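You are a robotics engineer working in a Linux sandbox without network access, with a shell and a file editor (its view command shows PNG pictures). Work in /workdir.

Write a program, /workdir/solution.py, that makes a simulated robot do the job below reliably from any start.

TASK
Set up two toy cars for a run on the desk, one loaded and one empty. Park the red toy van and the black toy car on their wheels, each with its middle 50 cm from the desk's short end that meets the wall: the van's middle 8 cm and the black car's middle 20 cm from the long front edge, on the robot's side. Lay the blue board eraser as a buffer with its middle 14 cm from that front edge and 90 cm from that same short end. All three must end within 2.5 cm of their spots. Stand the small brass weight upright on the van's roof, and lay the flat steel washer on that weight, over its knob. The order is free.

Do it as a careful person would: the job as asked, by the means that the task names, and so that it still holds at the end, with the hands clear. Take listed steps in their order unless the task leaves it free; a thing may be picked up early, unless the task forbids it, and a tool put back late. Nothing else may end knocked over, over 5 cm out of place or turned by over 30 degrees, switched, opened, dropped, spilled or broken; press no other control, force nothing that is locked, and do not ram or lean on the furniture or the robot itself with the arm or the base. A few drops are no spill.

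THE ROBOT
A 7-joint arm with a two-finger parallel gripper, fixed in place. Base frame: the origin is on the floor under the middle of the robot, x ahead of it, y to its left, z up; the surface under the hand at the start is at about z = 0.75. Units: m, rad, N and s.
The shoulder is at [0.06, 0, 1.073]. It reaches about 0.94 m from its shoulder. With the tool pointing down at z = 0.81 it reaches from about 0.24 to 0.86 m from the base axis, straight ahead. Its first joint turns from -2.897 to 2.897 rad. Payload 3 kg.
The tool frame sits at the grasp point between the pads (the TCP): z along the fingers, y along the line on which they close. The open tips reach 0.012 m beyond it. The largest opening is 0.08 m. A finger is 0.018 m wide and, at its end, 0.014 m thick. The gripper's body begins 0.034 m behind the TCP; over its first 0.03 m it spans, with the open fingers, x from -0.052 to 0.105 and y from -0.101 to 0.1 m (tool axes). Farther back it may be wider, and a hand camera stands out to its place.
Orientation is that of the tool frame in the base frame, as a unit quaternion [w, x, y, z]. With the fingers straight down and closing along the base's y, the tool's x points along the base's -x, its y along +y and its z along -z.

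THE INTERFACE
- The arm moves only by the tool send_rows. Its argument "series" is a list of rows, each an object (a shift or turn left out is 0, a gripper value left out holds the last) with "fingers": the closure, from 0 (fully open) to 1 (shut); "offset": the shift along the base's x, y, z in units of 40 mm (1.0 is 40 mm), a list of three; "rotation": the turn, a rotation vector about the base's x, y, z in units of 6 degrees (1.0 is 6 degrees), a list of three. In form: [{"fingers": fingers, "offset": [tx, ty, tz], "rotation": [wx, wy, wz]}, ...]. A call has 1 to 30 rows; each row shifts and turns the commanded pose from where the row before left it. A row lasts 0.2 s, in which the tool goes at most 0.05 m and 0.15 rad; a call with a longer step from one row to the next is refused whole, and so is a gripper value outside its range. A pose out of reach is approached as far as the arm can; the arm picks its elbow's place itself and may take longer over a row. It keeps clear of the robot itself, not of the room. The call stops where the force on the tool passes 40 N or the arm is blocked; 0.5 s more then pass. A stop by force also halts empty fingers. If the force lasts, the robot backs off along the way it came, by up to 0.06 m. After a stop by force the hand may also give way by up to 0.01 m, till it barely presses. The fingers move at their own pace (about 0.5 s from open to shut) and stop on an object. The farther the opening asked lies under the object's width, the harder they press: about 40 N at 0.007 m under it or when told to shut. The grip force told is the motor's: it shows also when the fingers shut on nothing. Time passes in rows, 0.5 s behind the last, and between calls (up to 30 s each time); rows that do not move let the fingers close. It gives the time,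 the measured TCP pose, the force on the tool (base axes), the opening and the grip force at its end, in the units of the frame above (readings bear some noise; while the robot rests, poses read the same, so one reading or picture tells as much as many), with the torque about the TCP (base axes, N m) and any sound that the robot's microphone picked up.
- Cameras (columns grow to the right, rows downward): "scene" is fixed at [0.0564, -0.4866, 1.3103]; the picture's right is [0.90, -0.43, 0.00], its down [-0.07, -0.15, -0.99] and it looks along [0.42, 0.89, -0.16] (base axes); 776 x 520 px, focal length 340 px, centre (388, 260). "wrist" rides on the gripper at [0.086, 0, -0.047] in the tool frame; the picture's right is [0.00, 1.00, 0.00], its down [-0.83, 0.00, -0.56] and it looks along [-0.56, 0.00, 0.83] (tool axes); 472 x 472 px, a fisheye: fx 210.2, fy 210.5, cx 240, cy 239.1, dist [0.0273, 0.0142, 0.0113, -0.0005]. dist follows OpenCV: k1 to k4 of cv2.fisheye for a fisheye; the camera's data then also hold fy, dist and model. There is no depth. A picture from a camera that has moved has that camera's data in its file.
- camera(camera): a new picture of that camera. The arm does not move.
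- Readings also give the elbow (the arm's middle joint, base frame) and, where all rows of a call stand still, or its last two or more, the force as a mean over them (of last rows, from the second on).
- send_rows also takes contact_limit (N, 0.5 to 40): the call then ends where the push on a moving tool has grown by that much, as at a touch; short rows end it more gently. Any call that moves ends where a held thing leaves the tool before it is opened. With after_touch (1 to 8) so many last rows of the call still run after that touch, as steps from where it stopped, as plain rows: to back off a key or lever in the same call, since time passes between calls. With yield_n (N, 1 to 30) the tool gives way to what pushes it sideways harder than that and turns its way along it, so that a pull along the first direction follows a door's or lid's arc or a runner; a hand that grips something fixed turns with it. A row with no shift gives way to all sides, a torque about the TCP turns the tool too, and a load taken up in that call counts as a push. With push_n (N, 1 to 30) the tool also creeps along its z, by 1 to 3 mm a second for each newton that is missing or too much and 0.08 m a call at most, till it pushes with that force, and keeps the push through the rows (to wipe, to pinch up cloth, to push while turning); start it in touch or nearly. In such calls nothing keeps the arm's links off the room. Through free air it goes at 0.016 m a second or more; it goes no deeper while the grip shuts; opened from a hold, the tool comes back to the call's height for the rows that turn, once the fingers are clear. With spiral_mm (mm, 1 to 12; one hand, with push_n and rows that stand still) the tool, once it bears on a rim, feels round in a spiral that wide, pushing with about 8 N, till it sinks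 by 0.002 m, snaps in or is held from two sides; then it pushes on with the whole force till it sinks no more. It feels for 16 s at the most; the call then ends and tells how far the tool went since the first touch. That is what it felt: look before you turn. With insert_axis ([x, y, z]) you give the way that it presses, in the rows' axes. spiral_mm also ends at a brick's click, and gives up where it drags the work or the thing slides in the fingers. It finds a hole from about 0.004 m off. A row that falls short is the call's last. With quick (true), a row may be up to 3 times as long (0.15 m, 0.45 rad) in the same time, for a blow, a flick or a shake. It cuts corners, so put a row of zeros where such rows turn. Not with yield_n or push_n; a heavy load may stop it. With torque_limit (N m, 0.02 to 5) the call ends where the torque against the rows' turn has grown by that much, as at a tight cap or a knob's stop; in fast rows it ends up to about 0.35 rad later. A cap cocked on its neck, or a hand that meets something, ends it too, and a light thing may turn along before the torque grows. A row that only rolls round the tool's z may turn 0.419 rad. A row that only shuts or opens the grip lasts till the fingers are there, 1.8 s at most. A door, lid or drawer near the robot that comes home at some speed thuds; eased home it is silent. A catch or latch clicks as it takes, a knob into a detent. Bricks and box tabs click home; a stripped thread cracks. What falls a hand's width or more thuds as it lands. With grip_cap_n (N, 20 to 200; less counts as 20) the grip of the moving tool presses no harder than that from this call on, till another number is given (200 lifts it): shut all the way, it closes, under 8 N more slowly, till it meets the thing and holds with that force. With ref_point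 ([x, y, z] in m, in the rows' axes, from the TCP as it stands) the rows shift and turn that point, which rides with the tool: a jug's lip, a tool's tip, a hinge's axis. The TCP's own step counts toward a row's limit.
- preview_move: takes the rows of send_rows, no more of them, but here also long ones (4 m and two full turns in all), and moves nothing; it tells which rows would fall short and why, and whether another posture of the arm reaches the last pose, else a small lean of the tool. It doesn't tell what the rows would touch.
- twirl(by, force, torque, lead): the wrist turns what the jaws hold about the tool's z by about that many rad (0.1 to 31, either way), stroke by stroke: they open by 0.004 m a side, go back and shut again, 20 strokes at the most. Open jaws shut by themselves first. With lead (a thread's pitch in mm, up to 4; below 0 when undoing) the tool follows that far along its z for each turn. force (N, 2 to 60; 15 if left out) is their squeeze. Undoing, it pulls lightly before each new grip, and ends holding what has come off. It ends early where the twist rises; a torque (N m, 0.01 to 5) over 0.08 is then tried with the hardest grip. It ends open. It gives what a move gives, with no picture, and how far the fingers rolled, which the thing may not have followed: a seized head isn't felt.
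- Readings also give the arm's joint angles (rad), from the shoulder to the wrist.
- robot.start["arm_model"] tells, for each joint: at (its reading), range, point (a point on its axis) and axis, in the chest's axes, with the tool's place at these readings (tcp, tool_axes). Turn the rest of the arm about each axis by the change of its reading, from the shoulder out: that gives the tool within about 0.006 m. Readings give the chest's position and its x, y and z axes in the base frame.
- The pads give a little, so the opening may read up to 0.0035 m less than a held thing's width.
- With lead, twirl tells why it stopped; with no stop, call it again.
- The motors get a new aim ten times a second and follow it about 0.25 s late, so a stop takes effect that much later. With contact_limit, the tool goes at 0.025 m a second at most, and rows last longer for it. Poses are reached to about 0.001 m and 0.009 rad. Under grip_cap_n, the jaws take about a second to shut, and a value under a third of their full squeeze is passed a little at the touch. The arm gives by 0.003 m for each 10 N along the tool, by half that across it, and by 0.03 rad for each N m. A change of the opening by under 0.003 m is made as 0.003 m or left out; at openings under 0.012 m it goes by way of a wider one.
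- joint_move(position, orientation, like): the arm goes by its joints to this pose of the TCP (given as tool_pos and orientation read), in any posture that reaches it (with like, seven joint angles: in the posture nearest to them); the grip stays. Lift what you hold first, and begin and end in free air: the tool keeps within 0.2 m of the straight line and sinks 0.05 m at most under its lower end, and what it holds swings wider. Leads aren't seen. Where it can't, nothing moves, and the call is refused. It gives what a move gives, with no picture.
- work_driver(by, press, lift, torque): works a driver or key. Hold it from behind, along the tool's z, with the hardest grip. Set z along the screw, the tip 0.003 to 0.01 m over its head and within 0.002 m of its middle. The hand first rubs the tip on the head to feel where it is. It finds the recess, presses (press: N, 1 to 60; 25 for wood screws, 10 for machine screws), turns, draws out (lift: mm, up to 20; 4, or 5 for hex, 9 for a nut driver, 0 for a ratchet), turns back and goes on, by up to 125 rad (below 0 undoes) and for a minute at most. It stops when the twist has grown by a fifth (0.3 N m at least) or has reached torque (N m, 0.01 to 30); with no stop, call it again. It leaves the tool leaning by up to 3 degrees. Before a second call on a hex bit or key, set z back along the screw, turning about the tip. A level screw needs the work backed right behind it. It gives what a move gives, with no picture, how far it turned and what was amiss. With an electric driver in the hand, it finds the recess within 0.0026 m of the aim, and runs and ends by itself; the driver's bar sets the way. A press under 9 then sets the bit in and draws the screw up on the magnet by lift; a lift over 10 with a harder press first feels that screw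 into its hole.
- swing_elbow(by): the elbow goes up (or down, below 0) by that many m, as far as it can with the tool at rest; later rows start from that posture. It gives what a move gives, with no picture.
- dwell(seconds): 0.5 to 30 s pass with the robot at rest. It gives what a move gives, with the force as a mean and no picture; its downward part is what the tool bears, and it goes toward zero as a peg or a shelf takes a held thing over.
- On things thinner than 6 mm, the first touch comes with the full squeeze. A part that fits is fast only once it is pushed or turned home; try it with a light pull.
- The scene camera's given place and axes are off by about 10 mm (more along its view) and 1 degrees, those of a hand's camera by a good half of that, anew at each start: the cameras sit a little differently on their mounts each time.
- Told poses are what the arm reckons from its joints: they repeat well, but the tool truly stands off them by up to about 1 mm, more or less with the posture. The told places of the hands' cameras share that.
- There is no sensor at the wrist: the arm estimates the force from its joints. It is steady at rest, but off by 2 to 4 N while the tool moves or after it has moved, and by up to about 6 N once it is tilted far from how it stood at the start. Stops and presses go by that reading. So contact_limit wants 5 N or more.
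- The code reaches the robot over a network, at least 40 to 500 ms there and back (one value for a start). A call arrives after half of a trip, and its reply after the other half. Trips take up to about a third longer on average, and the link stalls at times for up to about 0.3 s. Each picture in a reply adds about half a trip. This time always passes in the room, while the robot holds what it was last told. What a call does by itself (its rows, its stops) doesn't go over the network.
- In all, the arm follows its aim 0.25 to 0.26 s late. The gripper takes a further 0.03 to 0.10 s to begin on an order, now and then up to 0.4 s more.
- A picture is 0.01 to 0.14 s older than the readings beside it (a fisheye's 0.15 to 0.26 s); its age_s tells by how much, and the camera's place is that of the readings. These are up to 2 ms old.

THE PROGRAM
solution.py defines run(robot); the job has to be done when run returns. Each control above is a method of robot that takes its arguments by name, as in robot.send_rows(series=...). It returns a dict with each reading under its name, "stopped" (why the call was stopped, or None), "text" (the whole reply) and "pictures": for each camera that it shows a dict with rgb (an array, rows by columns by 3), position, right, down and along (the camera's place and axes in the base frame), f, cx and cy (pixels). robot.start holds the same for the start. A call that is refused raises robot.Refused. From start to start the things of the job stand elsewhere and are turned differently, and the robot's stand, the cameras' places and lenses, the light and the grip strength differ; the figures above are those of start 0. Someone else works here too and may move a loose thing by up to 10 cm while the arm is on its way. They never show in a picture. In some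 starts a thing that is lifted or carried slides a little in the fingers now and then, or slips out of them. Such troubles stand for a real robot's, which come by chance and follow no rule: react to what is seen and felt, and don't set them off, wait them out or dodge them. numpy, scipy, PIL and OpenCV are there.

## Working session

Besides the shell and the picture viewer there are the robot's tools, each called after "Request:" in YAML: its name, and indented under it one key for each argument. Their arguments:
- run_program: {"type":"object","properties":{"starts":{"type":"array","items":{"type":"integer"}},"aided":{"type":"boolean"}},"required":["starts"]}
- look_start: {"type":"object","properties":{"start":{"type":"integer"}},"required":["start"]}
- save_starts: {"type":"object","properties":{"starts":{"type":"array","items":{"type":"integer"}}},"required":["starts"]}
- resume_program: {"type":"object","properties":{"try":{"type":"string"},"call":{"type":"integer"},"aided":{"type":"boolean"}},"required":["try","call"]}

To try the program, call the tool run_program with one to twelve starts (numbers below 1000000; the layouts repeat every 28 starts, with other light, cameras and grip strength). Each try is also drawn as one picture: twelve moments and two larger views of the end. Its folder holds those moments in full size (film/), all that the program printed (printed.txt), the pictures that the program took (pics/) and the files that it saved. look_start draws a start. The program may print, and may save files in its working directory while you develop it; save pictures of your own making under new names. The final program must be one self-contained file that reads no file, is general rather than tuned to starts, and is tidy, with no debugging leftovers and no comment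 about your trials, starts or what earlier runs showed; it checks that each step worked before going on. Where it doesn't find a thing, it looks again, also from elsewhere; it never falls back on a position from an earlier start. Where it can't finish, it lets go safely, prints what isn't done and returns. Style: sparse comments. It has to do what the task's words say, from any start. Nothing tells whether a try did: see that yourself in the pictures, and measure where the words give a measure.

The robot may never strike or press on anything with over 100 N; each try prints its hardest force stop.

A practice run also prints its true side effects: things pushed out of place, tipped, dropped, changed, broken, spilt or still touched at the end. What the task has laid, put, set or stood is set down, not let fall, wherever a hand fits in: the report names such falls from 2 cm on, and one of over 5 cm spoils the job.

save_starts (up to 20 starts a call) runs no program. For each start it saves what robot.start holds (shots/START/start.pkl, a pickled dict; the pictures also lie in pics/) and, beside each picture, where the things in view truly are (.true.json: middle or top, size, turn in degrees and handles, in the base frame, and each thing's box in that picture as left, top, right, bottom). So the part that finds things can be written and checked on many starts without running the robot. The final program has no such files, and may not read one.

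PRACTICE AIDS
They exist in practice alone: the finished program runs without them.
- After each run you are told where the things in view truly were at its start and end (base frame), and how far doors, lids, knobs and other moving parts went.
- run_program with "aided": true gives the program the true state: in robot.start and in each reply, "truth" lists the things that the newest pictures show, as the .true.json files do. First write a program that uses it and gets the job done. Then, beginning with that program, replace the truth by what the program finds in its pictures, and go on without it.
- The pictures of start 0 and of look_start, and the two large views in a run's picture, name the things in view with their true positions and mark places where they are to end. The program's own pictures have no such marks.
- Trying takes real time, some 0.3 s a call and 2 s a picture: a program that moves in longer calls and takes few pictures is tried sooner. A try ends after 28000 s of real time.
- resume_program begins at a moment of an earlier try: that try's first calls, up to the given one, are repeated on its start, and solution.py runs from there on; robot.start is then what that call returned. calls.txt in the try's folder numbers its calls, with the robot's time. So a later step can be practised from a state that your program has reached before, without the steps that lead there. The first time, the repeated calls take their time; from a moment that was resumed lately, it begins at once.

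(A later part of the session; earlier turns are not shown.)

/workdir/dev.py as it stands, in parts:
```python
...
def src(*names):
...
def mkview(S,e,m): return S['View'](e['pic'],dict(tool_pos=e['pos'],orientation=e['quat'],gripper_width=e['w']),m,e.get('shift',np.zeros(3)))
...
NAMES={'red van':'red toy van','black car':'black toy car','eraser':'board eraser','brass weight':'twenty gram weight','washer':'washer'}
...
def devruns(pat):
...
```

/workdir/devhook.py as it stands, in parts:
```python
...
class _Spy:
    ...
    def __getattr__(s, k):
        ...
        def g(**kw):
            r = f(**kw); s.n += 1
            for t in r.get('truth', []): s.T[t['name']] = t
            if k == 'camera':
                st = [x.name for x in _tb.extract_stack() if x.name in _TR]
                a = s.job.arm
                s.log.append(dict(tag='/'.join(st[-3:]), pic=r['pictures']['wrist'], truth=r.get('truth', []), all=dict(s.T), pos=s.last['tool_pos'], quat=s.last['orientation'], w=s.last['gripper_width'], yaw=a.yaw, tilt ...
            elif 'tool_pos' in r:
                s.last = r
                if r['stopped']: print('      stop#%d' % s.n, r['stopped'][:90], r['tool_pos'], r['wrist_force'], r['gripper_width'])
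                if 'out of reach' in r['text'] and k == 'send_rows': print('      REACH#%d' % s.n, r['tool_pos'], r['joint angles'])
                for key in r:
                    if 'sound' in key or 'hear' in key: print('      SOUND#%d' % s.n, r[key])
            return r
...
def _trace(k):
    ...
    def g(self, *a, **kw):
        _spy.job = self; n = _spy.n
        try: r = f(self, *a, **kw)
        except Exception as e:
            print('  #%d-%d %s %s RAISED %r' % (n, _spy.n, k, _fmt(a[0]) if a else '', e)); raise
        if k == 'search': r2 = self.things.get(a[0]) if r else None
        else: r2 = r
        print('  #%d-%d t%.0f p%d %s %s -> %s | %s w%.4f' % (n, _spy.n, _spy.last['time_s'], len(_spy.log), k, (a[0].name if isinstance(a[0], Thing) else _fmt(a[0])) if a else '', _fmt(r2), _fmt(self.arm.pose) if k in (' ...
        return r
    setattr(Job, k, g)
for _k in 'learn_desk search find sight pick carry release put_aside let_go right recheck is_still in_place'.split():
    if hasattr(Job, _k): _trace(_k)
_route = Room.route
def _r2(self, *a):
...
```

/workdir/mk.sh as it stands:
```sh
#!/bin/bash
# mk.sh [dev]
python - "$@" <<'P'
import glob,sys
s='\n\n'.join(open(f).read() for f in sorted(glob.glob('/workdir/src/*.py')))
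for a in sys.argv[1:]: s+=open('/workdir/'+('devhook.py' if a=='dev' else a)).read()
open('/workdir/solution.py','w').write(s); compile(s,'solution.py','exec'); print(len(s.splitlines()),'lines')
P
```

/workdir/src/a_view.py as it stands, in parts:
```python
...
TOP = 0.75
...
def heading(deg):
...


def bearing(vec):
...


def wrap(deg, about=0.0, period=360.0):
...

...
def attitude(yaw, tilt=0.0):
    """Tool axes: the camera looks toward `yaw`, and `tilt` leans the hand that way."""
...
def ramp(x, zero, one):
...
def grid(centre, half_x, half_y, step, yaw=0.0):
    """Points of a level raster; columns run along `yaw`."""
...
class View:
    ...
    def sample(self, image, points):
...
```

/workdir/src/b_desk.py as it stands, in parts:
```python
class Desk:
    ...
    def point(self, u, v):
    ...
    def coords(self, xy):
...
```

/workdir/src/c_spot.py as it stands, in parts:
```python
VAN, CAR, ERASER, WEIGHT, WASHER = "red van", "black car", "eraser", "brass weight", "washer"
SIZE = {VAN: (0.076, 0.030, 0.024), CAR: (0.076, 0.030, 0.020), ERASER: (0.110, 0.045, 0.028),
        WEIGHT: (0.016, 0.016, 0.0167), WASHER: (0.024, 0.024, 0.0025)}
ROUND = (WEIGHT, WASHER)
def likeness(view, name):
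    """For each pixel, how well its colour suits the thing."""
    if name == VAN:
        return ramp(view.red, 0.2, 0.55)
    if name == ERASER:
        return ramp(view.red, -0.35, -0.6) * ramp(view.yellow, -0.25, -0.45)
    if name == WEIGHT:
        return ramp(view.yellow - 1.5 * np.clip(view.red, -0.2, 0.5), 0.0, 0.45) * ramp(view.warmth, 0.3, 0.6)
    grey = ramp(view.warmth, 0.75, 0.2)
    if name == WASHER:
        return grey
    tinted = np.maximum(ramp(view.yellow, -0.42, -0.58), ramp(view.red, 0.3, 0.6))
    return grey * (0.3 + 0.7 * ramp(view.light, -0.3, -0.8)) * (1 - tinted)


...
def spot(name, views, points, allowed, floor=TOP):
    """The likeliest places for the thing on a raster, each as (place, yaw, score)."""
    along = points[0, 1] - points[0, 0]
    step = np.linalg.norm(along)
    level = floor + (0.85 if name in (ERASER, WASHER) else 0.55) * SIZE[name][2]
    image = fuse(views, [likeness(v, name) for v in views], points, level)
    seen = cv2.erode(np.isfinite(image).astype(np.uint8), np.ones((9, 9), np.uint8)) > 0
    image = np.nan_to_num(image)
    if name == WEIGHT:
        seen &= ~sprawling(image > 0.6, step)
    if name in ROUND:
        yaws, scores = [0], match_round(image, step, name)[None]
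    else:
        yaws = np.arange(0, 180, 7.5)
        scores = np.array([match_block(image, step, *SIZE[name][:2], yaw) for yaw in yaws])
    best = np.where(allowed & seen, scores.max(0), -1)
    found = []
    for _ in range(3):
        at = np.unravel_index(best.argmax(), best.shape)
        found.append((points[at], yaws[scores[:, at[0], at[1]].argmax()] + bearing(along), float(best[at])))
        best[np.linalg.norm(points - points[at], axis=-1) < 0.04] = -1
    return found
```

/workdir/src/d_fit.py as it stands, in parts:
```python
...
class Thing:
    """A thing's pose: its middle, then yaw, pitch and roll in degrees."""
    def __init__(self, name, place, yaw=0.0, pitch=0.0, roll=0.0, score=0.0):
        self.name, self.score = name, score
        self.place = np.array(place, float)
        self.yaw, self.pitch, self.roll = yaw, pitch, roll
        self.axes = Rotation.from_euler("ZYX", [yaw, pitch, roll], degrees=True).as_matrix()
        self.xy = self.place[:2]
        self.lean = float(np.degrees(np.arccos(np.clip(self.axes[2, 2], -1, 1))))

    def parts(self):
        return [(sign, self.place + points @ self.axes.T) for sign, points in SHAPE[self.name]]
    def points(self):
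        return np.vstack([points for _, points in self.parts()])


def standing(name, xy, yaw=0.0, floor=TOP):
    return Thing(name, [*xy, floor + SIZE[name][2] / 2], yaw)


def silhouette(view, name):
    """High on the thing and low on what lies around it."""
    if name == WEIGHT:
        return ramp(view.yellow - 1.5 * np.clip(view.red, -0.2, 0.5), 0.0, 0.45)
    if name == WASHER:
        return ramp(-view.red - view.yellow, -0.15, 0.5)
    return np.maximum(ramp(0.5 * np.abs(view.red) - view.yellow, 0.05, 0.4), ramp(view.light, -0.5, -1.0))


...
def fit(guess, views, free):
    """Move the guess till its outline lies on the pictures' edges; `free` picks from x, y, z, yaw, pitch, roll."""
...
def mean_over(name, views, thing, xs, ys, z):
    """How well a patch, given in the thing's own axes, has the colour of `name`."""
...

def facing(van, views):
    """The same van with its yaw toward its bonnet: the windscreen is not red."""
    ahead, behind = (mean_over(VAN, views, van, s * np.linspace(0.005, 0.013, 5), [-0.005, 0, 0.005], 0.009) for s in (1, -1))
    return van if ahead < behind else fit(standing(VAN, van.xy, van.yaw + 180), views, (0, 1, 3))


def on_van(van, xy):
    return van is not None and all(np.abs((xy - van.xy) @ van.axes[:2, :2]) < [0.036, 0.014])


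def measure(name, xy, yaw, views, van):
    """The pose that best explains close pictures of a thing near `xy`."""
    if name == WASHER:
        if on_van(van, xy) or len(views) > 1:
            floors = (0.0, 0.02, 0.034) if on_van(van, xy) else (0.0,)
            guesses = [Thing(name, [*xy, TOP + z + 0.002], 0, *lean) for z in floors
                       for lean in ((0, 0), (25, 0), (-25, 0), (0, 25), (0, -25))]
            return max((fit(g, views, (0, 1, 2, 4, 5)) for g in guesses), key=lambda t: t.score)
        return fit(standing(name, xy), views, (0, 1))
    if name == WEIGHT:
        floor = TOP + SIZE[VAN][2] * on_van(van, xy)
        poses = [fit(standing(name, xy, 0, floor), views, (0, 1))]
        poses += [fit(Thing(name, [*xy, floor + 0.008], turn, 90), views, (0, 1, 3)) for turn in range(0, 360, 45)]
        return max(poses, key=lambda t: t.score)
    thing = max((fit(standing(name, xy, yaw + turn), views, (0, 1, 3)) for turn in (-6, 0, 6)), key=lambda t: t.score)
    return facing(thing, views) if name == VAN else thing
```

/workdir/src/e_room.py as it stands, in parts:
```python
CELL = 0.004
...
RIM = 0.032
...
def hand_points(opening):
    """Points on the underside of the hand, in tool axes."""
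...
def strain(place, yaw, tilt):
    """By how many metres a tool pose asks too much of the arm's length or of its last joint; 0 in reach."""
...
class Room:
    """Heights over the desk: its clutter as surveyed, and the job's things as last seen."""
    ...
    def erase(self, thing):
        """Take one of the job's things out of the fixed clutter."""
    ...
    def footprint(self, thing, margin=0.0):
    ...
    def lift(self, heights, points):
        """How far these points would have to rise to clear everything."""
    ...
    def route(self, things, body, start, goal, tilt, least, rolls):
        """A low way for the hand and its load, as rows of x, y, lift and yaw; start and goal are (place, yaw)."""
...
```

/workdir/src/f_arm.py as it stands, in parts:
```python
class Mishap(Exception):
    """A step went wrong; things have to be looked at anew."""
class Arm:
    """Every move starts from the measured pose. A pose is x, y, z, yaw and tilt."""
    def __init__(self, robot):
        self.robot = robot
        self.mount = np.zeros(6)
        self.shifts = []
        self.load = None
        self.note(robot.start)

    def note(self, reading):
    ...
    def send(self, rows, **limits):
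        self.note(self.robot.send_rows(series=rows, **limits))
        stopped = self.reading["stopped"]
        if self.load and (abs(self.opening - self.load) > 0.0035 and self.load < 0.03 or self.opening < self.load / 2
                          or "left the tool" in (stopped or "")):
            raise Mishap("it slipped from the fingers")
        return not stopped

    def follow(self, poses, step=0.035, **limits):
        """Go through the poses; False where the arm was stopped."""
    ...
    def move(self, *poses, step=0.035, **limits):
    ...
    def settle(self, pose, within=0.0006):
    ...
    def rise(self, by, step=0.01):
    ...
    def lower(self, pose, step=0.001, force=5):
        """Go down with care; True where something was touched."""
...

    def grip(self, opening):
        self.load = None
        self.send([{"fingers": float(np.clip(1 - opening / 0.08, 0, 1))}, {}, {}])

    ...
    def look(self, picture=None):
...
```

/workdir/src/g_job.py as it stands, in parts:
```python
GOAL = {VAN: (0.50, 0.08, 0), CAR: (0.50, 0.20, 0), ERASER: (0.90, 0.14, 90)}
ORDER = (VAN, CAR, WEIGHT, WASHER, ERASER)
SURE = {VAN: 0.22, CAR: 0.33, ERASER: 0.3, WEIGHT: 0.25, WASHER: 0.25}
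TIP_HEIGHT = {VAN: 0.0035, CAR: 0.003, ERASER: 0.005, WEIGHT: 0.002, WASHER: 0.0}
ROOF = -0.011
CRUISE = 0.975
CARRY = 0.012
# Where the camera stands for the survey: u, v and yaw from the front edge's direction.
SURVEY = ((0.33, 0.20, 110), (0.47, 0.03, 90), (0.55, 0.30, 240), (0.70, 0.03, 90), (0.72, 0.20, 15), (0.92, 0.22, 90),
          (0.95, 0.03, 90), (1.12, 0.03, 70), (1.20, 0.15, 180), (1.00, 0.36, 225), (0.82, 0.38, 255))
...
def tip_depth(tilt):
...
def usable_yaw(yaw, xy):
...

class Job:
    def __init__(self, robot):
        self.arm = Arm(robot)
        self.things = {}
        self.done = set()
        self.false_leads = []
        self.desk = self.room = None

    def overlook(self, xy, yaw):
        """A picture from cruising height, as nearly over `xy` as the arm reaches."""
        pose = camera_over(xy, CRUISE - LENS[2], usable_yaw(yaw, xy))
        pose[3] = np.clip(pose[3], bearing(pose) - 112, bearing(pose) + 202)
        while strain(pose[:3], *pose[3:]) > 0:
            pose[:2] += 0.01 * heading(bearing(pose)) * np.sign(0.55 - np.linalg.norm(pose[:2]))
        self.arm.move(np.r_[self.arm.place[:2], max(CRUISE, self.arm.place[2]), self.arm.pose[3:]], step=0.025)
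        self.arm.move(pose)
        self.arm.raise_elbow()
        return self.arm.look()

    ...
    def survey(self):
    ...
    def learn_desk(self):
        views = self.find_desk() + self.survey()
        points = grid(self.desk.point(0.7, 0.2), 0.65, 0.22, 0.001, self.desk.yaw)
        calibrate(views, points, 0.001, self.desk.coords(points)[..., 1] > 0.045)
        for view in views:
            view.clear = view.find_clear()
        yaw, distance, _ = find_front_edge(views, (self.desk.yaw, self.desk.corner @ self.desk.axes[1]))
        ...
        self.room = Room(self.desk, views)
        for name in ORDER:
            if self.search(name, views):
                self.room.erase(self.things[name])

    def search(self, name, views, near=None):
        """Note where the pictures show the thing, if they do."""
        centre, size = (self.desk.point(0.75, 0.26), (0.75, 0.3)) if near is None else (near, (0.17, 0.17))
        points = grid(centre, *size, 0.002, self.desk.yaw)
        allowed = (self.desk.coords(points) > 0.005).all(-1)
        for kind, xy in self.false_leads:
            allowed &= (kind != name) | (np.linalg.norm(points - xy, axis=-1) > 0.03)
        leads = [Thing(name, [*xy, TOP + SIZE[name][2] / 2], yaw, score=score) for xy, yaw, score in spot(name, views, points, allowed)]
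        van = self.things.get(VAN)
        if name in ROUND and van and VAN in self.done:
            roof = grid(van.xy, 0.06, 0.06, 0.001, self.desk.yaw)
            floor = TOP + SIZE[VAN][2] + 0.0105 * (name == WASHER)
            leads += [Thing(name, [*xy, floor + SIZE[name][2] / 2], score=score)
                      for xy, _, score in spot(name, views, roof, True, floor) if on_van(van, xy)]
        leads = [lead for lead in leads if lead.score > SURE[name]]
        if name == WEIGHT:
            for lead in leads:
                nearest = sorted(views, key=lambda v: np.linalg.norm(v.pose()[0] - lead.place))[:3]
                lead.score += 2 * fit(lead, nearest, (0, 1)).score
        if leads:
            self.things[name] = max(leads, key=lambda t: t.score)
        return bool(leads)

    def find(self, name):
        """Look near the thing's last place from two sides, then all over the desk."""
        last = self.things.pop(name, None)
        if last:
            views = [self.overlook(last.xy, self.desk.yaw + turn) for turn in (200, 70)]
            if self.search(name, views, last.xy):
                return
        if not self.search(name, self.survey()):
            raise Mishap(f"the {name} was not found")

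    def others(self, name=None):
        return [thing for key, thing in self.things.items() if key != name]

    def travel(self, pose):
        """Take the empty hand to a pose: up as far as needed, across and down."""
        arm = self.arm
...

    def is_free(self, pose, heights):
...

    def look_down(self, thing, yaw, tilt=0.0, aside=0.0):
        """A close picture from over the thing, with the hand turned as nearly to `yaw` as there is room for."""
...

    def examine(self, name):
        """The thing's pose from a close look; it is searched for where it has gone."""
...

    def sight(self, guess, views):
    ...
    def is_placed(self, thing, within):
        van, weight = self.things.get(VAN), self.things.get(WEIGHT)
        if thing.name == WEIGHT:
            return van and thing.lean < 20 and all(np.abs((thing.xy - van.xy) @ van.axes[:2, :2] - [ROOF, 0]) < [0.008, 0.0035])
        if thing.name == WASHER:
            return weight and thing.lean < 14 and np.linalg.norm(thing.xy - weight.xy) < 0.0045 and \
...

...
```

View /workdir/tmp/w.png

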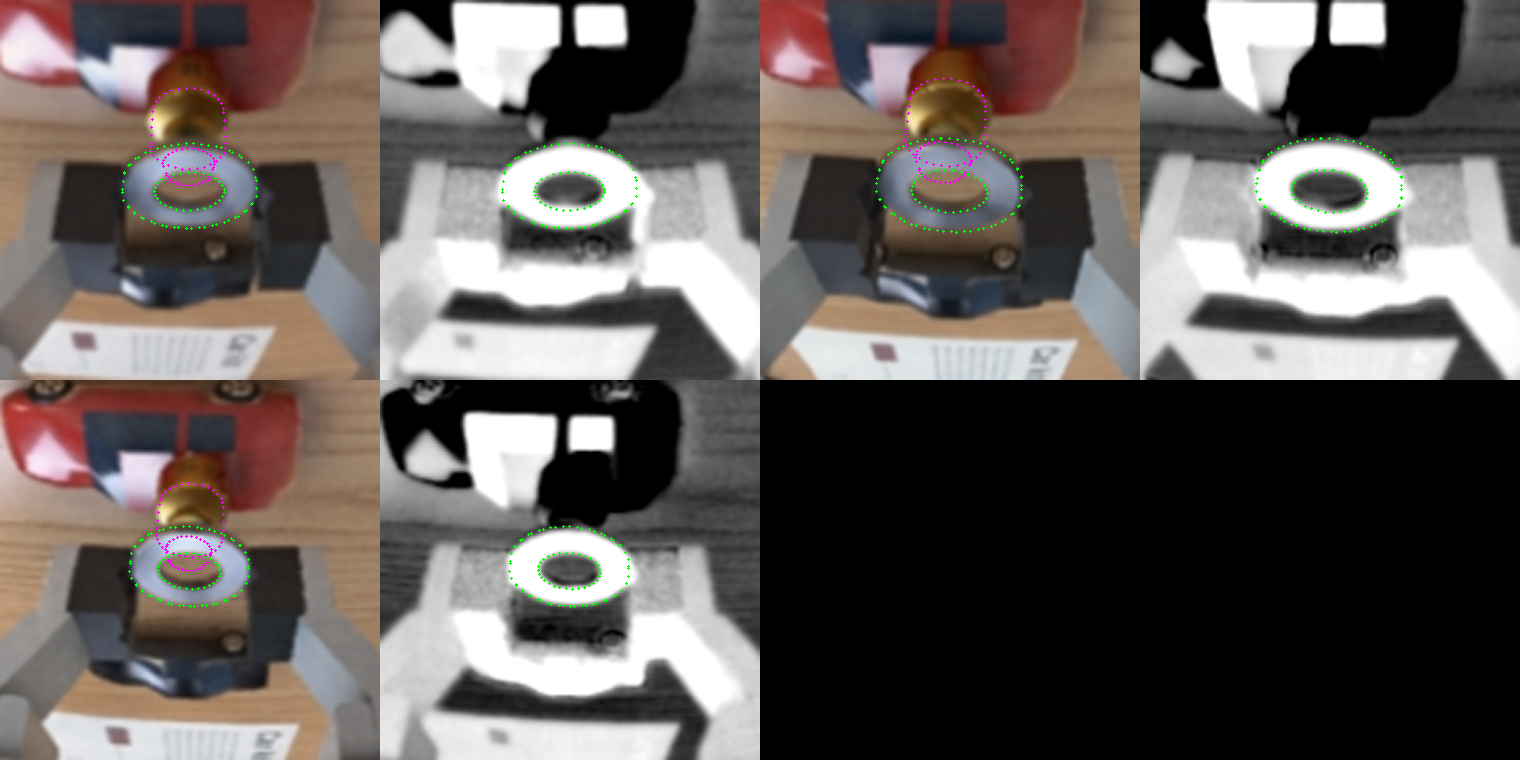

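```bash
cd /workdir && cp -r src tmp/src_v1 && python - <<'P'
p='src/c_spot.py'; s=open(p).read()
s=s.replace('''    """The likeliest places for the thing on a raster, each as (place, yaw, score)."""''','''    """The likeliest place for the thing on a raster."""''')
s=s[:s.index("    found = []\n    for _ in range(3)")]+'''    row, col = np.unravel_index(best.argmax(), best.shape)
    yaw = yaws[scores[:, row, col].argmax()] + bearing(along)
    return Thing(name, [*points[row, col], floor + SIZE[name][2] / 2], yaw, score=float(best[row, col]))
'''
open(p,'w').write(s)

p='src/d_fit.py'; s=open(p).read()
s=s.replace('''    if name == WEIGHT:
        return ramp(view.yellow - 1.5 * np.clip(view.red, -0.2, 0.5), 0.0, 0.45)
''','''    if name == WEIGHT:
        return likeness(view, name)
''')
s=s[:s.index("def facing")]+'''def facing(van, views):
    """The same van with its yaw toward its bonnet: the windscreen is neither red nor brass."""
    ahead, behind = (sum(mean_over(name, views, van, s * np.linspace(0.005, 0.013, 5), [-0.005, 0, 0.005], 0.009)
                         for name in (VAN, WEIGHT)) for s in (1, -1))
    return van if ahead < behind else fit(standing(VAN, van.xy, van.yaw + 180), views, (0, 1, 3))


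def is_over(block, xy, margin=0.0):
    return bool(block) and all(np.abs((xy - block.xy) @ block.axes[:2, :2]) < np.array(SIZE[block.name][:2]) / 2 + margin)


def measure(guess, views, van):
    """The pose that best explains close pictures of a thing near the guess."""
    name, xy = guess.name, guess.xy
    if name == WASHER:
        poses = [fit(standing(name, xy), views[:1], (0, 1))]
        if len(views) > 1:
            leans = ((0, 0), (25, 0), (-25, 0), (0, 25), (0, -25))
            free = best_of(fit(Thing(name, [*xy, TOP + z], 0, *lean), views, (0, 1, 2, 4, 5))
                           for z in (0.005, 0.022, 0.036) for lean in leans)
            poses = [free] if free.place[2] > TOP + 0.004 else poses
    elif name == WEIGHT:
        floor = TOP + SIZE[VAN][2] * is_over(van, xy)
        poses = [fit(standing(name, xy, 0, floor), views, (0, 1))]
        poses += [fit(Thing(name, [*xy, floor + 0.008], turn, 90), views, (0, 1, 3)) for turn in range(0, 360, 45)]
    else:
        poses = [fit(standing(name, xy, guess.yaw + turn), views, (0, 1, 3)) for turn in (-6, 0, 6)]
    return facing(best_of(poses), views) if name == VAN else best_of(poses)
'''
s=s.replace('''def silhouette(''','''def best_of(things):
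    return max(things, key=lambda thing: thing.score)


def silhouette(''')
s=s.replace('''        self.lean = float(np.degrees(np.arccos(np.clip(self.axes[2, 2], -1, 1))))
''','''        self.lean = float(np.degrees(np.arccos(np.clip(self.axes[2, 2], -1, 1))))
        self.aloft = self.place[2] > TOP + 0.02
''')
s=s.replace('''        return np.vstack([points for _, points in self.parts()])
''','''        return np.vstack([points for _, points in self.parts()])

    def distance(self, other):
        return np.linalg.norm(self.xy - other.xy)
''')
open(p,'w').write(s)

p='src/f_arm.py'; s=open(p).read()
s=s.replace('''        if self.load and (abs(self.opening - self.load) > 0.0035 and self.load < 0.03 or self.opening < self.load / 2
                          or "left the tool" in (stopped or "")):
''','''        if self.load and (self.opening < 0.8 * self.load or "left the tool" in (stopped or "")):
            self.load = None
''')
s=s.replace("        self.load = None\n        self.note(robot.start)","        self.load = None\n        self.shut = False\n        self.note(robot.start)")
s=s.replace('''    def grip(self, opening):
        self.load = None
''','''    def grip(self, opening):
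        self.load, self.shut = None, opening == 0
''')
s+='''

class Hold:
    """A thing in the fingers, given in tool axes; the pads centre it between them."""

    def __init__(self, thing, arm):
        self.name, self.arm = thing.name, arm
        self.middle = (thing.place - arm.place) @ arm.axes * [1, 0, 1]
        self.axes = arm.axes.T @ thing.axes
        self.points = self.middle + (thing.points() - thing.place) @ arm.axes

    def pose(self, xy, floor, yaw, tilt):
        """The tool pose that rests the thing on this floor with its middle over `xy`."""
        axes = attitude(yaw, tilt)
        return np.r_[xy - (axes @ self.middle)[:2], floor - (self.points @ axes[2]).min(), yaw, tilt]

    def place(self):
        return self.arm.place + self.arm.axes @ self.middle

    def below(self):
        """The thing as it would stand on the desk under the hand."""
        return standing(self.name, self.place()[:2], bearing(self.arm.axes @ self.axes[:, 0]))

    def seat(self, view):
        """Where a picture shows a flat thing in the fingers."""
        return (fit(Thing(self.name, self.place()), [view], (0, 1)).place - self.arm.place) @ self.arm.axes
'''
open(p,'w').write(s)

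p='src/g_job.py'; s=open(p).read()
head=s[:s.index("class Job:")]
head=head.replace("WEIGHT: 0.25, WASHER: 0.25}","WEIGHT: 0.28, WASHER: 0.25}\nCLEAR_FIT = 0.33").replace("ROOF = -0.011\n","ROOF = -0.011\nSHOULDER = 0.0093\n").replace("CARRY = 0.012\n","CARRY = 0.012\nTRIES = 10\n")
desk=s[s.index("    def overlook"):s.index("        for name in ORDER:\n            if self.search")]
travel=s[s.index("    def travel"):s.index("    def examine")]
s=head+'''def grip_options(thing, square, on_rim):
    """Ways to set the hand on a thing, as cost, yaw, tilt, slide along the hand's heading and width gripped."""
    width = SIZE[thing.name][1]
    if thing.name not in ROUND:
        slides = np.array([0, -1, 1, -2, 2, -3, 3]) * (0.013 if thing.name == ERASER else 0.008)
        ways = [(tilt / 30 + 60 * abs(slide), thing.yaw + turn, tilt, slide, width)
                for turn in (0, 180) for tilt in (0.0, 20.0, 30.0, 40.0, 50.0) for slide in slides]
        if thing.name != ERASER:
            ways += [(5 + tilt / 30, thing.yaw + turn, tilt, 0.0, SIZE[thing.name][0]) for turn in (90, 270) for tilt in (0.0, 30.0)]
    elif thing.name == WEIGHT and thing.lean > 45:
        away = bearing(-thing.axes[:, 2])
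        ways = [(0, away, -15.0, -0.003, width), (1.5, away, -8.0, -0.003, width)]
        ways += [(5, away + turn, 0.0, slide, width) for turn in (0, 90, 180, 270) for slide in (0, -0.005, 0.005)]
    else:
        yaws = bearing(thing.axes[:, 2]) + np.array([0, 180, -20, 160, 20, 200]) if thing.lean > 15 else square + np.arange(-180, 180, 15)
        ways = [(on_rim * 3 * abs(np.sin(np.radians(yaw - square))) + 400 * abs(slide), yaw, 0.0, slide, width)
                for yaw in yaws for slide in (0, -0.003, 0.003, -0.006, 0.006)]
    return [(cost + abs(wrap(yaw - square)) / 150, yaw, *rest) for cost, yaw, *rest in ways]


class Job:
    def __init__(self, robot):
        self.arm = Arm(robot)
        self.things = {}
        self.done = set()
        self.handled = None
        self.desk = self.room = None

    # Looking

'''+desk+'''        for name in ORDER:
            if self.note(self.search(name, views)):
                self.room.erase(self.things[name])

    def others(self, *names):
        return [thing for name, thing in self.things.items() if name not in names]

    def riders(self, name):
        return [thing.name for thing in self.others(name) if name == VAN and thing.aloft and is_over(self.things.get(VAN), thing.xy)]

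    def note(self, thing):
        """Remember a thing's pose, if there is one; what rides on it has gone along."""
        if thing:
            old = self.things.get(thing.name)
            if old and np.abs(thing.points() - old.points()).max() > 0.005:
                for name in self.riders(thing.name):
                    self.things[name] = Thing(name, thing.place + thing.axes @ ((self.things[name].place - old.place) @ old.axes))
                    self.done.discard(name)
            self.things[thing.name] = thing
        return thing

    def search(self, name, views, near=None, reach=0.17):
        """The thing as the pictures show it, roughly, or None."""
        centre, size = (self.desk.point(0.75, 0.26), (0.75, 0.3)) if near is None else (near, (reach + 0.05,) * 2)
        points = grid(centre, *size, 0.002, self.desk.yaw)
        allowed = (self.desk.coords(points) > 0.005).all(-1)
        if near is not None:
            allowed &= np.linalg.norm(points - near, axis=-1) < reach
        leads = [spot(name, views, points, allowed)]
        van = self.things.get(VAN)
        if name in ROUND and van and (near is None or is_over(van, near, reach)):
            roof = grid(van.xy, 0.06, 0.06, 0.001, self.desk.yaw)
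            leads += [spot(name, views, roof, np.linalg.norm(roof - van.xy, axis=-1) < 0.035, TOP + SIZE[VAN][2] + up)
                      for up in {0, SHOULDER * (name == WASHER)}]
        lead = best_of(leads)
        return lead if lead.score > SURE[name] else None

    def find(self, name):
        """Look near the thing's last place from two sides, then all over the desk."""
        self.done.discard(name)
        last = self.things.get(name)
        if last and self.note(self.search(name, [self.overlook(last.xy, self.desk.yaw + turn) for turn in (200, 70)], last.xy)):
            return
        if not self.note(self.search(name, self.survey())):
            self.things.pop(name, None)
            raise Mishap(f"the {name} was not found")

    def glance(self, name):
        """On the way to a thing, see that nothing along its route has been shifted."""
        u = (self.desk.coords(self.things[name].xy)[0] + GOAL.get(name, GOAL[VAN])[0]) / 2
        xy = self.desk.point(u, 0.14)
        view = self.overlook(xy, self.desk.yaw + 90)
        for thing in self.others(name, WASHER):
            shown = np.linalg.norm(thing.xy - xy) < 0.33 and view.sample(view.clear, thing.points()[None]).min() > 0.99
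            if shown and not thing.aloft:
                seen = self.search(thing.name, [view], thing.xy, 0.05)
                if not seen or seen.distance(thing) > 0.015:
                    self.find(thing.name)

'''+travel.replace("    def travel","    def TRAVEL").split("    def look_down")[0].replace("    def TRAVEL","    def travel").join(["",""])+"    def look_down"+travel.split("    def look_down")[1]+'''    def sight(self, guess, view):
        van, views = self.things.get(VAN), [view]
        if guess.name in ROUND and is_over(van, guess.xy, 0.014):
            van = fit(van, views, (0, 1, 3))
            if van.score < CLEAR_FIT:
                self.done.discard(VAN)
                raise Mishap(f"the {VAN} has moved")
            self.things[VAN] = van
            if guess.name == WASHER:
                views += [self.look_down(guess, van.yaw + turn, aside=0.07) for turn in (10, 180)]
        thing = measure(guess, views, van)
        if thing.name == WASHER and thing.aloft and mean_over(WEIGHT, views, thing, [-0.002, 0.002], [-0.002, 0.002], 0.004) > 0.5:
            if self.is_placed(thing):
                self.things[WEIGHT] = standing(WEIGHT, thing.xy, 0, TOP + SIZE[VAN][2])
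        return thing

    def examine(self, name):
        """The thing's pose from a close look; it is searched for where it has gone."""
        for _ in range(5):
            if name not in self.things:
                self.find(name)
            guess = self.things[name]
            grasps = self.grasps(guess)
            view = self.look_down(guess, *(grasps[0][0][3:] if grasps else [self.desk.yaw + 90]))
            lead = self.search(name, [view], guess.xy, 0.06) or guess
            if lead.distance(guess) > 0.015:
                self.note(lead)
                continue
            thing = self.sight(lead, view)
            if thing.score > CLEAR_FIT:
                return self.note(thing)
            self.find(name)
        raise Mishap(f"the {name} could not be made out")

    # Handling

    def grasps(self, thing, ignore=None):
        """Ways to take the thing, the best first, each as (pose, opening)."""
        name = thing.name
        if name == WASHER:
            tips = max(TOP, thing.place[2] - 0.003)
        else:
            tips = TIP_HEIGHT[name] + (thing.points()[:, 2].min() if thing.aloft else TOP)
        others = self.others(name, ignore, *[WEIGHT] * (name == WASHER and thing.aloft))
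        maps = [(price, self.room.heights(others, margin)) for price, margin in ((0, 0.012), (0.7, 0.008), (2, 0.004), (6, 0.0))]
        found = []
        for cost, yaw, tilt, slide, width in grip_options(thing, self.desk.yaw + 90, self.is_on_rim(thing)):
            yaw = usable_yaw(yaw, thing.xy)
            place = np.r_[thing.xy + slide * heading(yaw), tips + tip_depth(tilt)]
            cost += 500 * strain(place, yaw, tilt)
            for tight, gap in ((0, 0.008), (0.6, 0.004)):
                opening = min(0.08, width + 2 * gap)
                points = place + hand_points(opening) @ attitude(yaw, tilt).T
                price = next((price for price, heights in maps if self.room.lift(heights, points) < 0), None)
                if price is not None and cost < 12:
                    found.append((cost + tight + price, np.r_[place, yaw, tilt], opening, width))
        return [option[1:] for option in sorted(found, key=lambda option: option[0])]

    def is_on_rim(self, thing):
        return self.desk.coords(thing.xy)[1] < RIM + 0.006

    def is_still(self, thing, view):
        seen = fit(thing, [view], (0, 1))
        return seen.score > 0.15 and seen.distance(thing) < (0.012 if thing.name == WEIGHT else 0.007)

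    def pick(self, thing):
        arm, name = self.arm, thing.name
        grasps = self.grasps(thing)
        if not grasps:
            raise Mishap(f"there is no room to take the {name}")
        pose, opening, width = grasps[0]
        height = thing.points()[:, 2].max() - (pose[2] - tip_depth(pose[4]))
        self.travel(pose + [0, 0, height + 0.016, 0, 0])
        if name != WASHER and not thing.aloft and not self.is_still(thing, arm.look()):
            raise Mishap(f"the {name} has moved")
        self.handled = name
        self.done.discard(name)
        arm.grip(opening)
        arm.settle(pose + [0, 0, height + 0.006, 0, 0])
        # A washer on the desk is so flat that the tips have to feel for the top.
        feel = pose[2] - tip_depth(pose[4]) < TOP + 0.001
        touched = arm.lower(pose - [0, 0, 0.004, 0, 0], 0.0005) if feel else arm.lower(pose, 0.004, 7)
        if touched and arm.place[2] > pose[2] + 0.002:
            raise Mishap("the fingers landed on something")
        if feel:
            arm.rise(0.0004)
        arm.grip(0)
        if not 0.65 * width < arm.opening < width + 0.002:
            raise Mishap(f"the fingers did not get the {name}")
        arm.load = arm.opening
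        return Hold(thing, arm)

    def carry(self, hold, end):
        """Take what is held low over the desk, round everything else, till the hand is over the pose `end`."""
        arm, name = self.arm, hold.name
        start = arm.pose
        body = np.vstack([hand_points(arm.opening), hold.points])
        others = self.others(name, *self.riders(name))
        way = self.room.route(others, body, (start[:3], start[3]), (end[:3], end[3]), start[4], CARRY, name in (VAN, CAR))
        poses = [np.r_[x, y, start[2] + lift, angle, start[4]] for x, y, lift, angle in way]
        try:
            arm.move(poses[0], step=0.006)
            arm.move(*poses[1:], step=0.012)
        finally:
            self.note(hold.below())

    def set_down(self, hold, pose, deeper=0.003):
        """Lower what is held till it is felt to rest, and let go."""
        arm = self.arm
        arm.settle(np.r_[pose[:2], arm.place[2], pose[3:]], 0.001)
        arm.lower(pose - [0, 0, deeper, 0, 0])
        self.release(SIZE[hold.name][2] + 0.015)

    def release(self, rise):
        arm = self.arm
        arm.grip(arm.opening + 0.006)
        arm.grip(arm.opening + 0.007)
        arm.rise(rise, 0.008)
        arm.grip(0.08)

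    def let_go(self):
        """Set down whatever the fingers still hold, and take the hand up out of the way."""
        arm = self.arm
        arm.load = None
        if arm.shut and arm.opening > 0.003:
            arm.lower(np.r_[arm.place[:2], TOP + tip_depth(arm.tilt), arm.pose[3:]], 0.0015)
            arm.grip(arm.opening + 0.014)
        arm.follow([np.r_[arm.place[:2], max(arm.place[2], TOP + 0.075), arm.pose[3:]]], 0.01)
        arm.grip(0.08)

    # The steps of the job

    def at_goal(self, name):
        u, v, yaw = GOAL[name]
        return standing(name, self.desk.point(u, v), self.desk.yaw + yaw)

    def is_placed(self, thing, within=0.012):
        if thing.name in GOAL:
            return thing.distance(self.at_goal(thing.name)) < within
        van = self.things.get(VAN)
        if not van or thing.lean > 14:
            return False
        off = np.abs((thing.xy - van.xy) @ van.axes[:2, :2] - [ROOF, 0])
        if thing.name == WEIGHT:
            return all(off < [0.008, 0.0035])
        return all(off < [0.012, 0.007]) and abs(thing.place[2] - (TOP + SIZE[VAN][2] + SHOULDER + 0.002)) < 0.003

    def check(self, name, within=0.012):
        """Look closely at a thing and note whether it is where it belongs."""
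        self.done.discard(name)
        thing = self.examine(name)
        if self.is_placed(thing, within):
            self.done |= {name, WEIGHT} if name == WASHER else {name}
        return thing

    def in_the_way(self, thing):
        """Another thing that lies on this one's goal or leaves the fingers no room."""
        others = self.others(thing.name, *self.riders(thing.name))
        if thing.name in GOAL:
            near = self.room.footprint(self.at_goal(thing.name), 0.024)
            for other in others:
                if (near & self.room.footprint(other)).any():
                    return other
        if not self.grasps(thing):
            return next((other for other in others if self.grasps(thing, other.name)), None)
        return None

    def put_aside(self, thing, hold=None):
        """Set a thing on the nearest bare place; a lying weight is stood up there by leaning the hand over."""
        room, name, arm = self.room, thing.name, self.arm
        others = self.others(name, *self.riders(name))
        gaps = ndimage.distance_transform_edt(room.heights(others + [self.at_goal(key) for key in GOAL], 0.0) < 0) * CELL
        free = (gaps > SIZE[name][0] / 2 + 0.03) & (room.v > SIZE[name][0] / 2 + 0.06) & (room.v < 0.24) & (room.u > 0.2) & (room.u < 1.15)
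        places = room.points[free][::5]
        price = np.linalg.norm(places - thing.xy, axis=1) - 3 * np.minimum(gaps[free][::5] - SIZE[name][0] / 2, 0.06)
        hold = hold or self.pick(thing)
        lying = name == WEIGHT and hold.axes[0, 2] > 0.8
        if name in GOAL:
            yaws = [arm.yaw + wrap(self.at_goal(name).yaw - hold.below().yaw, 0, 180) + turn for turn in (0, 180)]
        else:
            yaws = self.desk.yaw + np.array([180, 90, 135, 0] if lying else [90])
        heights = room.heights(others, 0.012)
        poses = (hold.pose(xy, TOP, usable_yaw(yaw, xy), 52.0 if lying else arm.tilt) for xy in places[np.argsort(price)] for yaw in yaws)
        pose = next((pose for pose in poses if self.is_free(pose, heights)), None)
        if pose is None:
            raise Mishap(f"there is no free place for the {name}")
        self.carry(hold, pose)
        if lying:
            arm.move(pose + [0, 0, CARRY, 0, 0])
        self.set_down(hold, pose)

    def park(self, thing):
        arm, goal = self.arm, self.at_goal(thing.name)
        hold = self.pick(thing)

        def cost(turn):
            backward = thing.name == VAN and abs(wrap(thing.yaw + turn - goal.yaw)) > 90
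            return abs(turn) + 100 * backward + 1e5 * strain(goal.place, arm.yaw + turn, arm.tilt)

        turn = min((wrap(goal.yaw - thing.yaw) + 180 * k for k in range(-2, 3)), key=cost)
        pose = hold.pose(goal.xy, TOP, arm.yaw + turn, arm.tilt)
        self.carry(hold, pose)
        self.set_down(hold, pose)

    def load_van(self, weight):
        van = self.things[VAN]
        hold = self.pick(weight)
        # The pads lie along the roof, which leaves room for a weight that has slid in them.
        yaw = wrap(van.yaw, self.desk.yaw + 150, 180)
        pose = hold.pose(van.xy + ROOF * heading(van.yaw), TOP + SIZE[VAN][2], yaw, 0.0)
        self.carry(hold, pose)
        self.set_down(hold, pose, SIZE[VAN][2])

    def crown_weight(self, washer):
        arm, van, weight = self.arm, self.things[VAN], self.things[WEIGHT]
        hold = self.pick(washer)
        seat = hold.seat(arm.look())
        self.done.discard(WEIGHT)
        # The roof falls toward the rear, and the knob leans with it.
        knob = weight.xy - 0.0004 * heading(van.yaw)
        pose = hold.pose(knob, TOP + SIZE[VAN][2] + SIZE[WEIGHT][2] + 0.003, wrap(van.yaw + 90, self.desk.yaw + 90, 180), 0.0)
        self.carry(hold, pose)
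        view = arm.look()
        slid = np.linalg.norm(hold.seat(view) - seat) > 0.0012
        if slid or mean_over(WEIGHT, [view], weight, [-0.003, 0.003], [-0.003, 0.003], 0.001) < 0.5:
            return self.put_aside(hold.below(), hold)
        arm.lower(pose, 0.002)
        arm.settle(pose, 0.0004)
        arm.lower(pose - [0, 0, 0.009, 0, 0], 0.0007)
        self.things[WASHER] = standing(WASHER, knob, 0, TOP + SIZE[VAN][2] + SHOULDER)
        self.release(0.018)

    def advance(self, name):
        """One try at bringing a thing to where it belongs."""
        if name in self.things and not self.things[name].aloft:
            self.glance(name)
        thing = self.check(name)
        if name in self.done:
            return
        blocker = self.in_the_way(thing)
        if blocker:
            self.put_aside(self.examine(blocker.name))
        elif name in GOAL:
            self.park(thing)
        elif thing.lean > 14 or name == WASHER and (thing.place[2] > TOP + 0.003 or self.is_on_rim(thing)):
            self.put_aside(thing)
        elif name == WEIGHT and VAN in self.done:
            self.load_van(thing)
        elif name == WASHER and {VAN, WEIGHT} <= self.done:
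            self.crown_weight(thing)

    def next_step(self, tries):
        """A washer up on the van hides the weight, so it goes first; else each thing waits for what bears it."""
        if WASHER in self.riders(VAN) and WASHER not in self.done and tries[WASHER] < TRIES:
            return WASHER
        bearers = {WEIGHT: {VAN}, WASHER: {VAN, WEIGHT}}
        return next((name for name in ORDER if name not in self.done and tries[name] < TRIES
                     and bearers.get(name, set()) <= self.done), None)

    def attempt(self, step, name, *args):
        try:
            step(name, *args)
        except (Mishap, self.arm.robot.Refused) as trouble:
            print(f"{name}: {trouble}")
            self.let_go()

    def work(self):
        tries = dict.fromkeys(ORDER, 0)
        while self.next_step(tries):
            while name := self.next_step(tries):
                tries[name] += 1
                self.attempt(self.advance, name)
                if self.handled:
                    self.attempt(self.check, self.handled)
                    self.handled = None
            for name in (ERASER, CAR, VAN, WASHER):
                if name in self.done:
                    self.done.discard(WEIGHT if name == WASHER else name)
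                    self.attempt(self.check, name, 0.018)


def run(robot):
    job = Job(robot)
    try:
        job.learn_desk()
        job.work()
    except Exception as trouble:
        print(f"Stopped: {trouble}")
    job.let_go()
    job.arm.follow([np.r_[job.arm.place[:2], CRUISE, job.arm.pose[3:]]], 0.025)
    left = [name for name in ORDER if name not in job.done]
    print("Not done: " + ", ".join(left) if left else "Done.")
'''
open(p,'w').write(s)

p='devhook.py'; s=open(p).read()
s=s.replace("""        if k == 'search': r2 = self.things.get(a[0]) if r else None
        else: r2 = r
""","""        r2 = r
        if isinstance(r, Hold): r2 = r.middle
        if k == 'is_still' and r or k == 'search' and r and len(a) > 2 and np.linalg.norm(r.xy - a[2]) < 0.015: return r
""")
s=s.replace("(a[0].name if isinstance(a[0], Thing) else","(a[0].name if isinstance(a[0], (Thing, Hold)) else")
s=s.replace("'learn_desk search find sight pick carry release put_aside let_go right recheck is_still in_place'","'learn_desk search find sight pick carry release put_aside is_still'")
s=s.replace("_route = Room.route","""_seat = Hold.seat
def _s2(self, view):
    r = _seat(self, view); T = _spy.T.get('washer'); print('      seat', np.round(r * 1000, 1), T and np.round((T['centre'] - self.arm.place) @ self.arm.axes * 1000, 1)); return r
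Hold.seat = _s2
_route = Room.route""")
s=s.replace("[-500:]","[-300:]")
s=s.replace("if r['stopped']: print(","if r['stopped'] and 'as much as was asked' not in r['stopped']: print(")
open(p,'w').write(s)
P
./mk.sh dev && sed -n '/def travel/,/def sight/p' src/g_job.py | head -50
```

```text
1304 lines
    def travel(self, pose):
        """Take the empty hand to a pose: up as far as needed, across and down."""
        arm = self.arm
        way = np.linspace(arm.pose, pose, 25)
        way[:, 2] = z = max(arm.place[2], pose[2])
        points = np.array([p[:3] + hand_points(arm.opening) @ attitude(*p[3:]).T for p in way])
        z += max(0, self.room.lift(self.room.heights(self.others(), 0.012), points).max() + 0.01)
        far = np.linalg.norm(pose[:2] - arm.place[:2]) > 0.2
        z = CRUISE if far else min(z, CRUISE)
        if z > arm.place[2] + 0.002:
            arm.rise(z - arm.place[2], 0.02)
        arm.move(np.r_[pose[:2], z, pose[3:]], step=0.035 if far else 0.02)
        if z > 0.9:
            arm.raise_elbow()
        if z > pose[2] + 0.002:
            arm.move(pose, step=0.02)

    def is_free(self, pose, heights):
        points = pose[:3] + hand_points(0.08) @ attitude(*pose[3:]).T
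        return strain(pose[:3], *pose[3:]) == 0 and self.room.lift(heights, points) < 0

    def look_down(self, thing, yaw, tilt=0.0, aside=0.0):
        """A close picture from over the thing, with the hand turned as nearly to `yaw` as there is room for."""
        heights = self.room.heights(self.others(), 0.012)
        z = thing.place[2] + (0.1 if thing.name in ROUND else 0.14)
        options = [(abs(turn) + abs(lean - tilt) + 2000 * up + 2000 * back, yaw + turn, lean, up, back)
                   for turn in range(-180, 180, 15) for lean in {0.0, tilt, 30.0, 45.0}
                   for up in (0, 0.03, 0.06, 0.12) for back in (0, 0.03, 0.06)]
        for _, angle, lean, up, back in sorted(options):
            pose = camera_over(thing.xy - (back + aside) * heading(angle), z + up, usable_yaw(angle, thing.xy), lean)
            if self.is_free(pose, heights):
                self.travel(pose)
                return self.arm.look()
        raise Mishap(f"there is no way to look at the {thing.name}")

    def sight(self, guess, view):
```

```bash
cd /workdir && python - <<'P'
p='src/g_job.py'; s=open(p).read()
s=s.replace('''        if thing.name == WASHER and thing.aloft and mean_over(WEIGHT, views, thing, [-0.002, 0.002], [-0.002, 0.002], 0.004) > 0.5:
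            if self.is_placed(thing):
                self.things[WEIGHT] = standing(WEIGHT, thing.xy, 0, TOP + SIZE[VAN][2])
''','''        if thing.name == WASHER and thing.aloft and thing.lean < 14 and shows_brass(views, thing, 0.004):
            self.things[WEIGHT] = standing(WEIGHT, thing.xy, 0, TOP + SIZE[VAN][2])
''')
s=s.replace('''        van = self.things.get(VAN)
        if not van or thing.lean > 14:
            return False
''','''        van, weight = self.things.get(VAN), self.things.get(WEIGHT)
        if not van or not weight or thing.lean > 14:
            return False
''')
s=s.replace('''        return all(off < [0.012, 0.007]) and abs(thing.place[2] - (TOP + SIZE[VAN][2] + SHOULDER + 0.002)) < 0.003
''','''        level = TOP + SIZE[VAN][2] + SHOULDER + 0.002
        return all(off < [0.012, 0.007]) and thing.distance(weight) < 0.004 and abs(thing.place[2] - level) < 0.003
''')
s=s.replace("if slid or mean_over(WEIGHT, [view], weight, [-0.003, 0.003], [-0.003, 0.003], 0.001) < 0.5:","if slid or not shows_brass([view], weight, 0.001):")
open(p,'w').write(s)
p='src/d_fit.py'; s=open(p).read()
s=s.replace('''def facing(''','''def shows_brass(views, thing, z):
    return mean_over(WEIGHT, views, thing, [-0.002, 0.002], [-0.002, 0.002], z) > 0.5


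def facing(''')
open(p,'w').write(s)
P
./mk.sh dev; cat > t_h.py <<'P'
from dev import *
import sys
S=src(); globals().update(S); ims=[]
for r,D in devruns(sys.argv[1]):
    for e in D['log']:
        if e['tag'].endswith('crown_weight'):
            v=mkview(S,e,D['mount']); W=e['all'][NAMES[WEIGHT]]
            print(r,[round(mean_over(WEIGHT,[v],Thing(WEIGHT,W['centre']),[-0.002,0.002],[-0.002,0.002],z),2) for z in (-0.002,0.001,0.003,0.005)])
P
python t_h.py '011*'
```

```text
1308 lines
011_start1 [0.81, 0.74, 0.66, 0.51]
011_start2 [0.73, 0.69, 0.72, 0.59]
011_start3 [0.73, 0.64, 0.65, 0.34]
```

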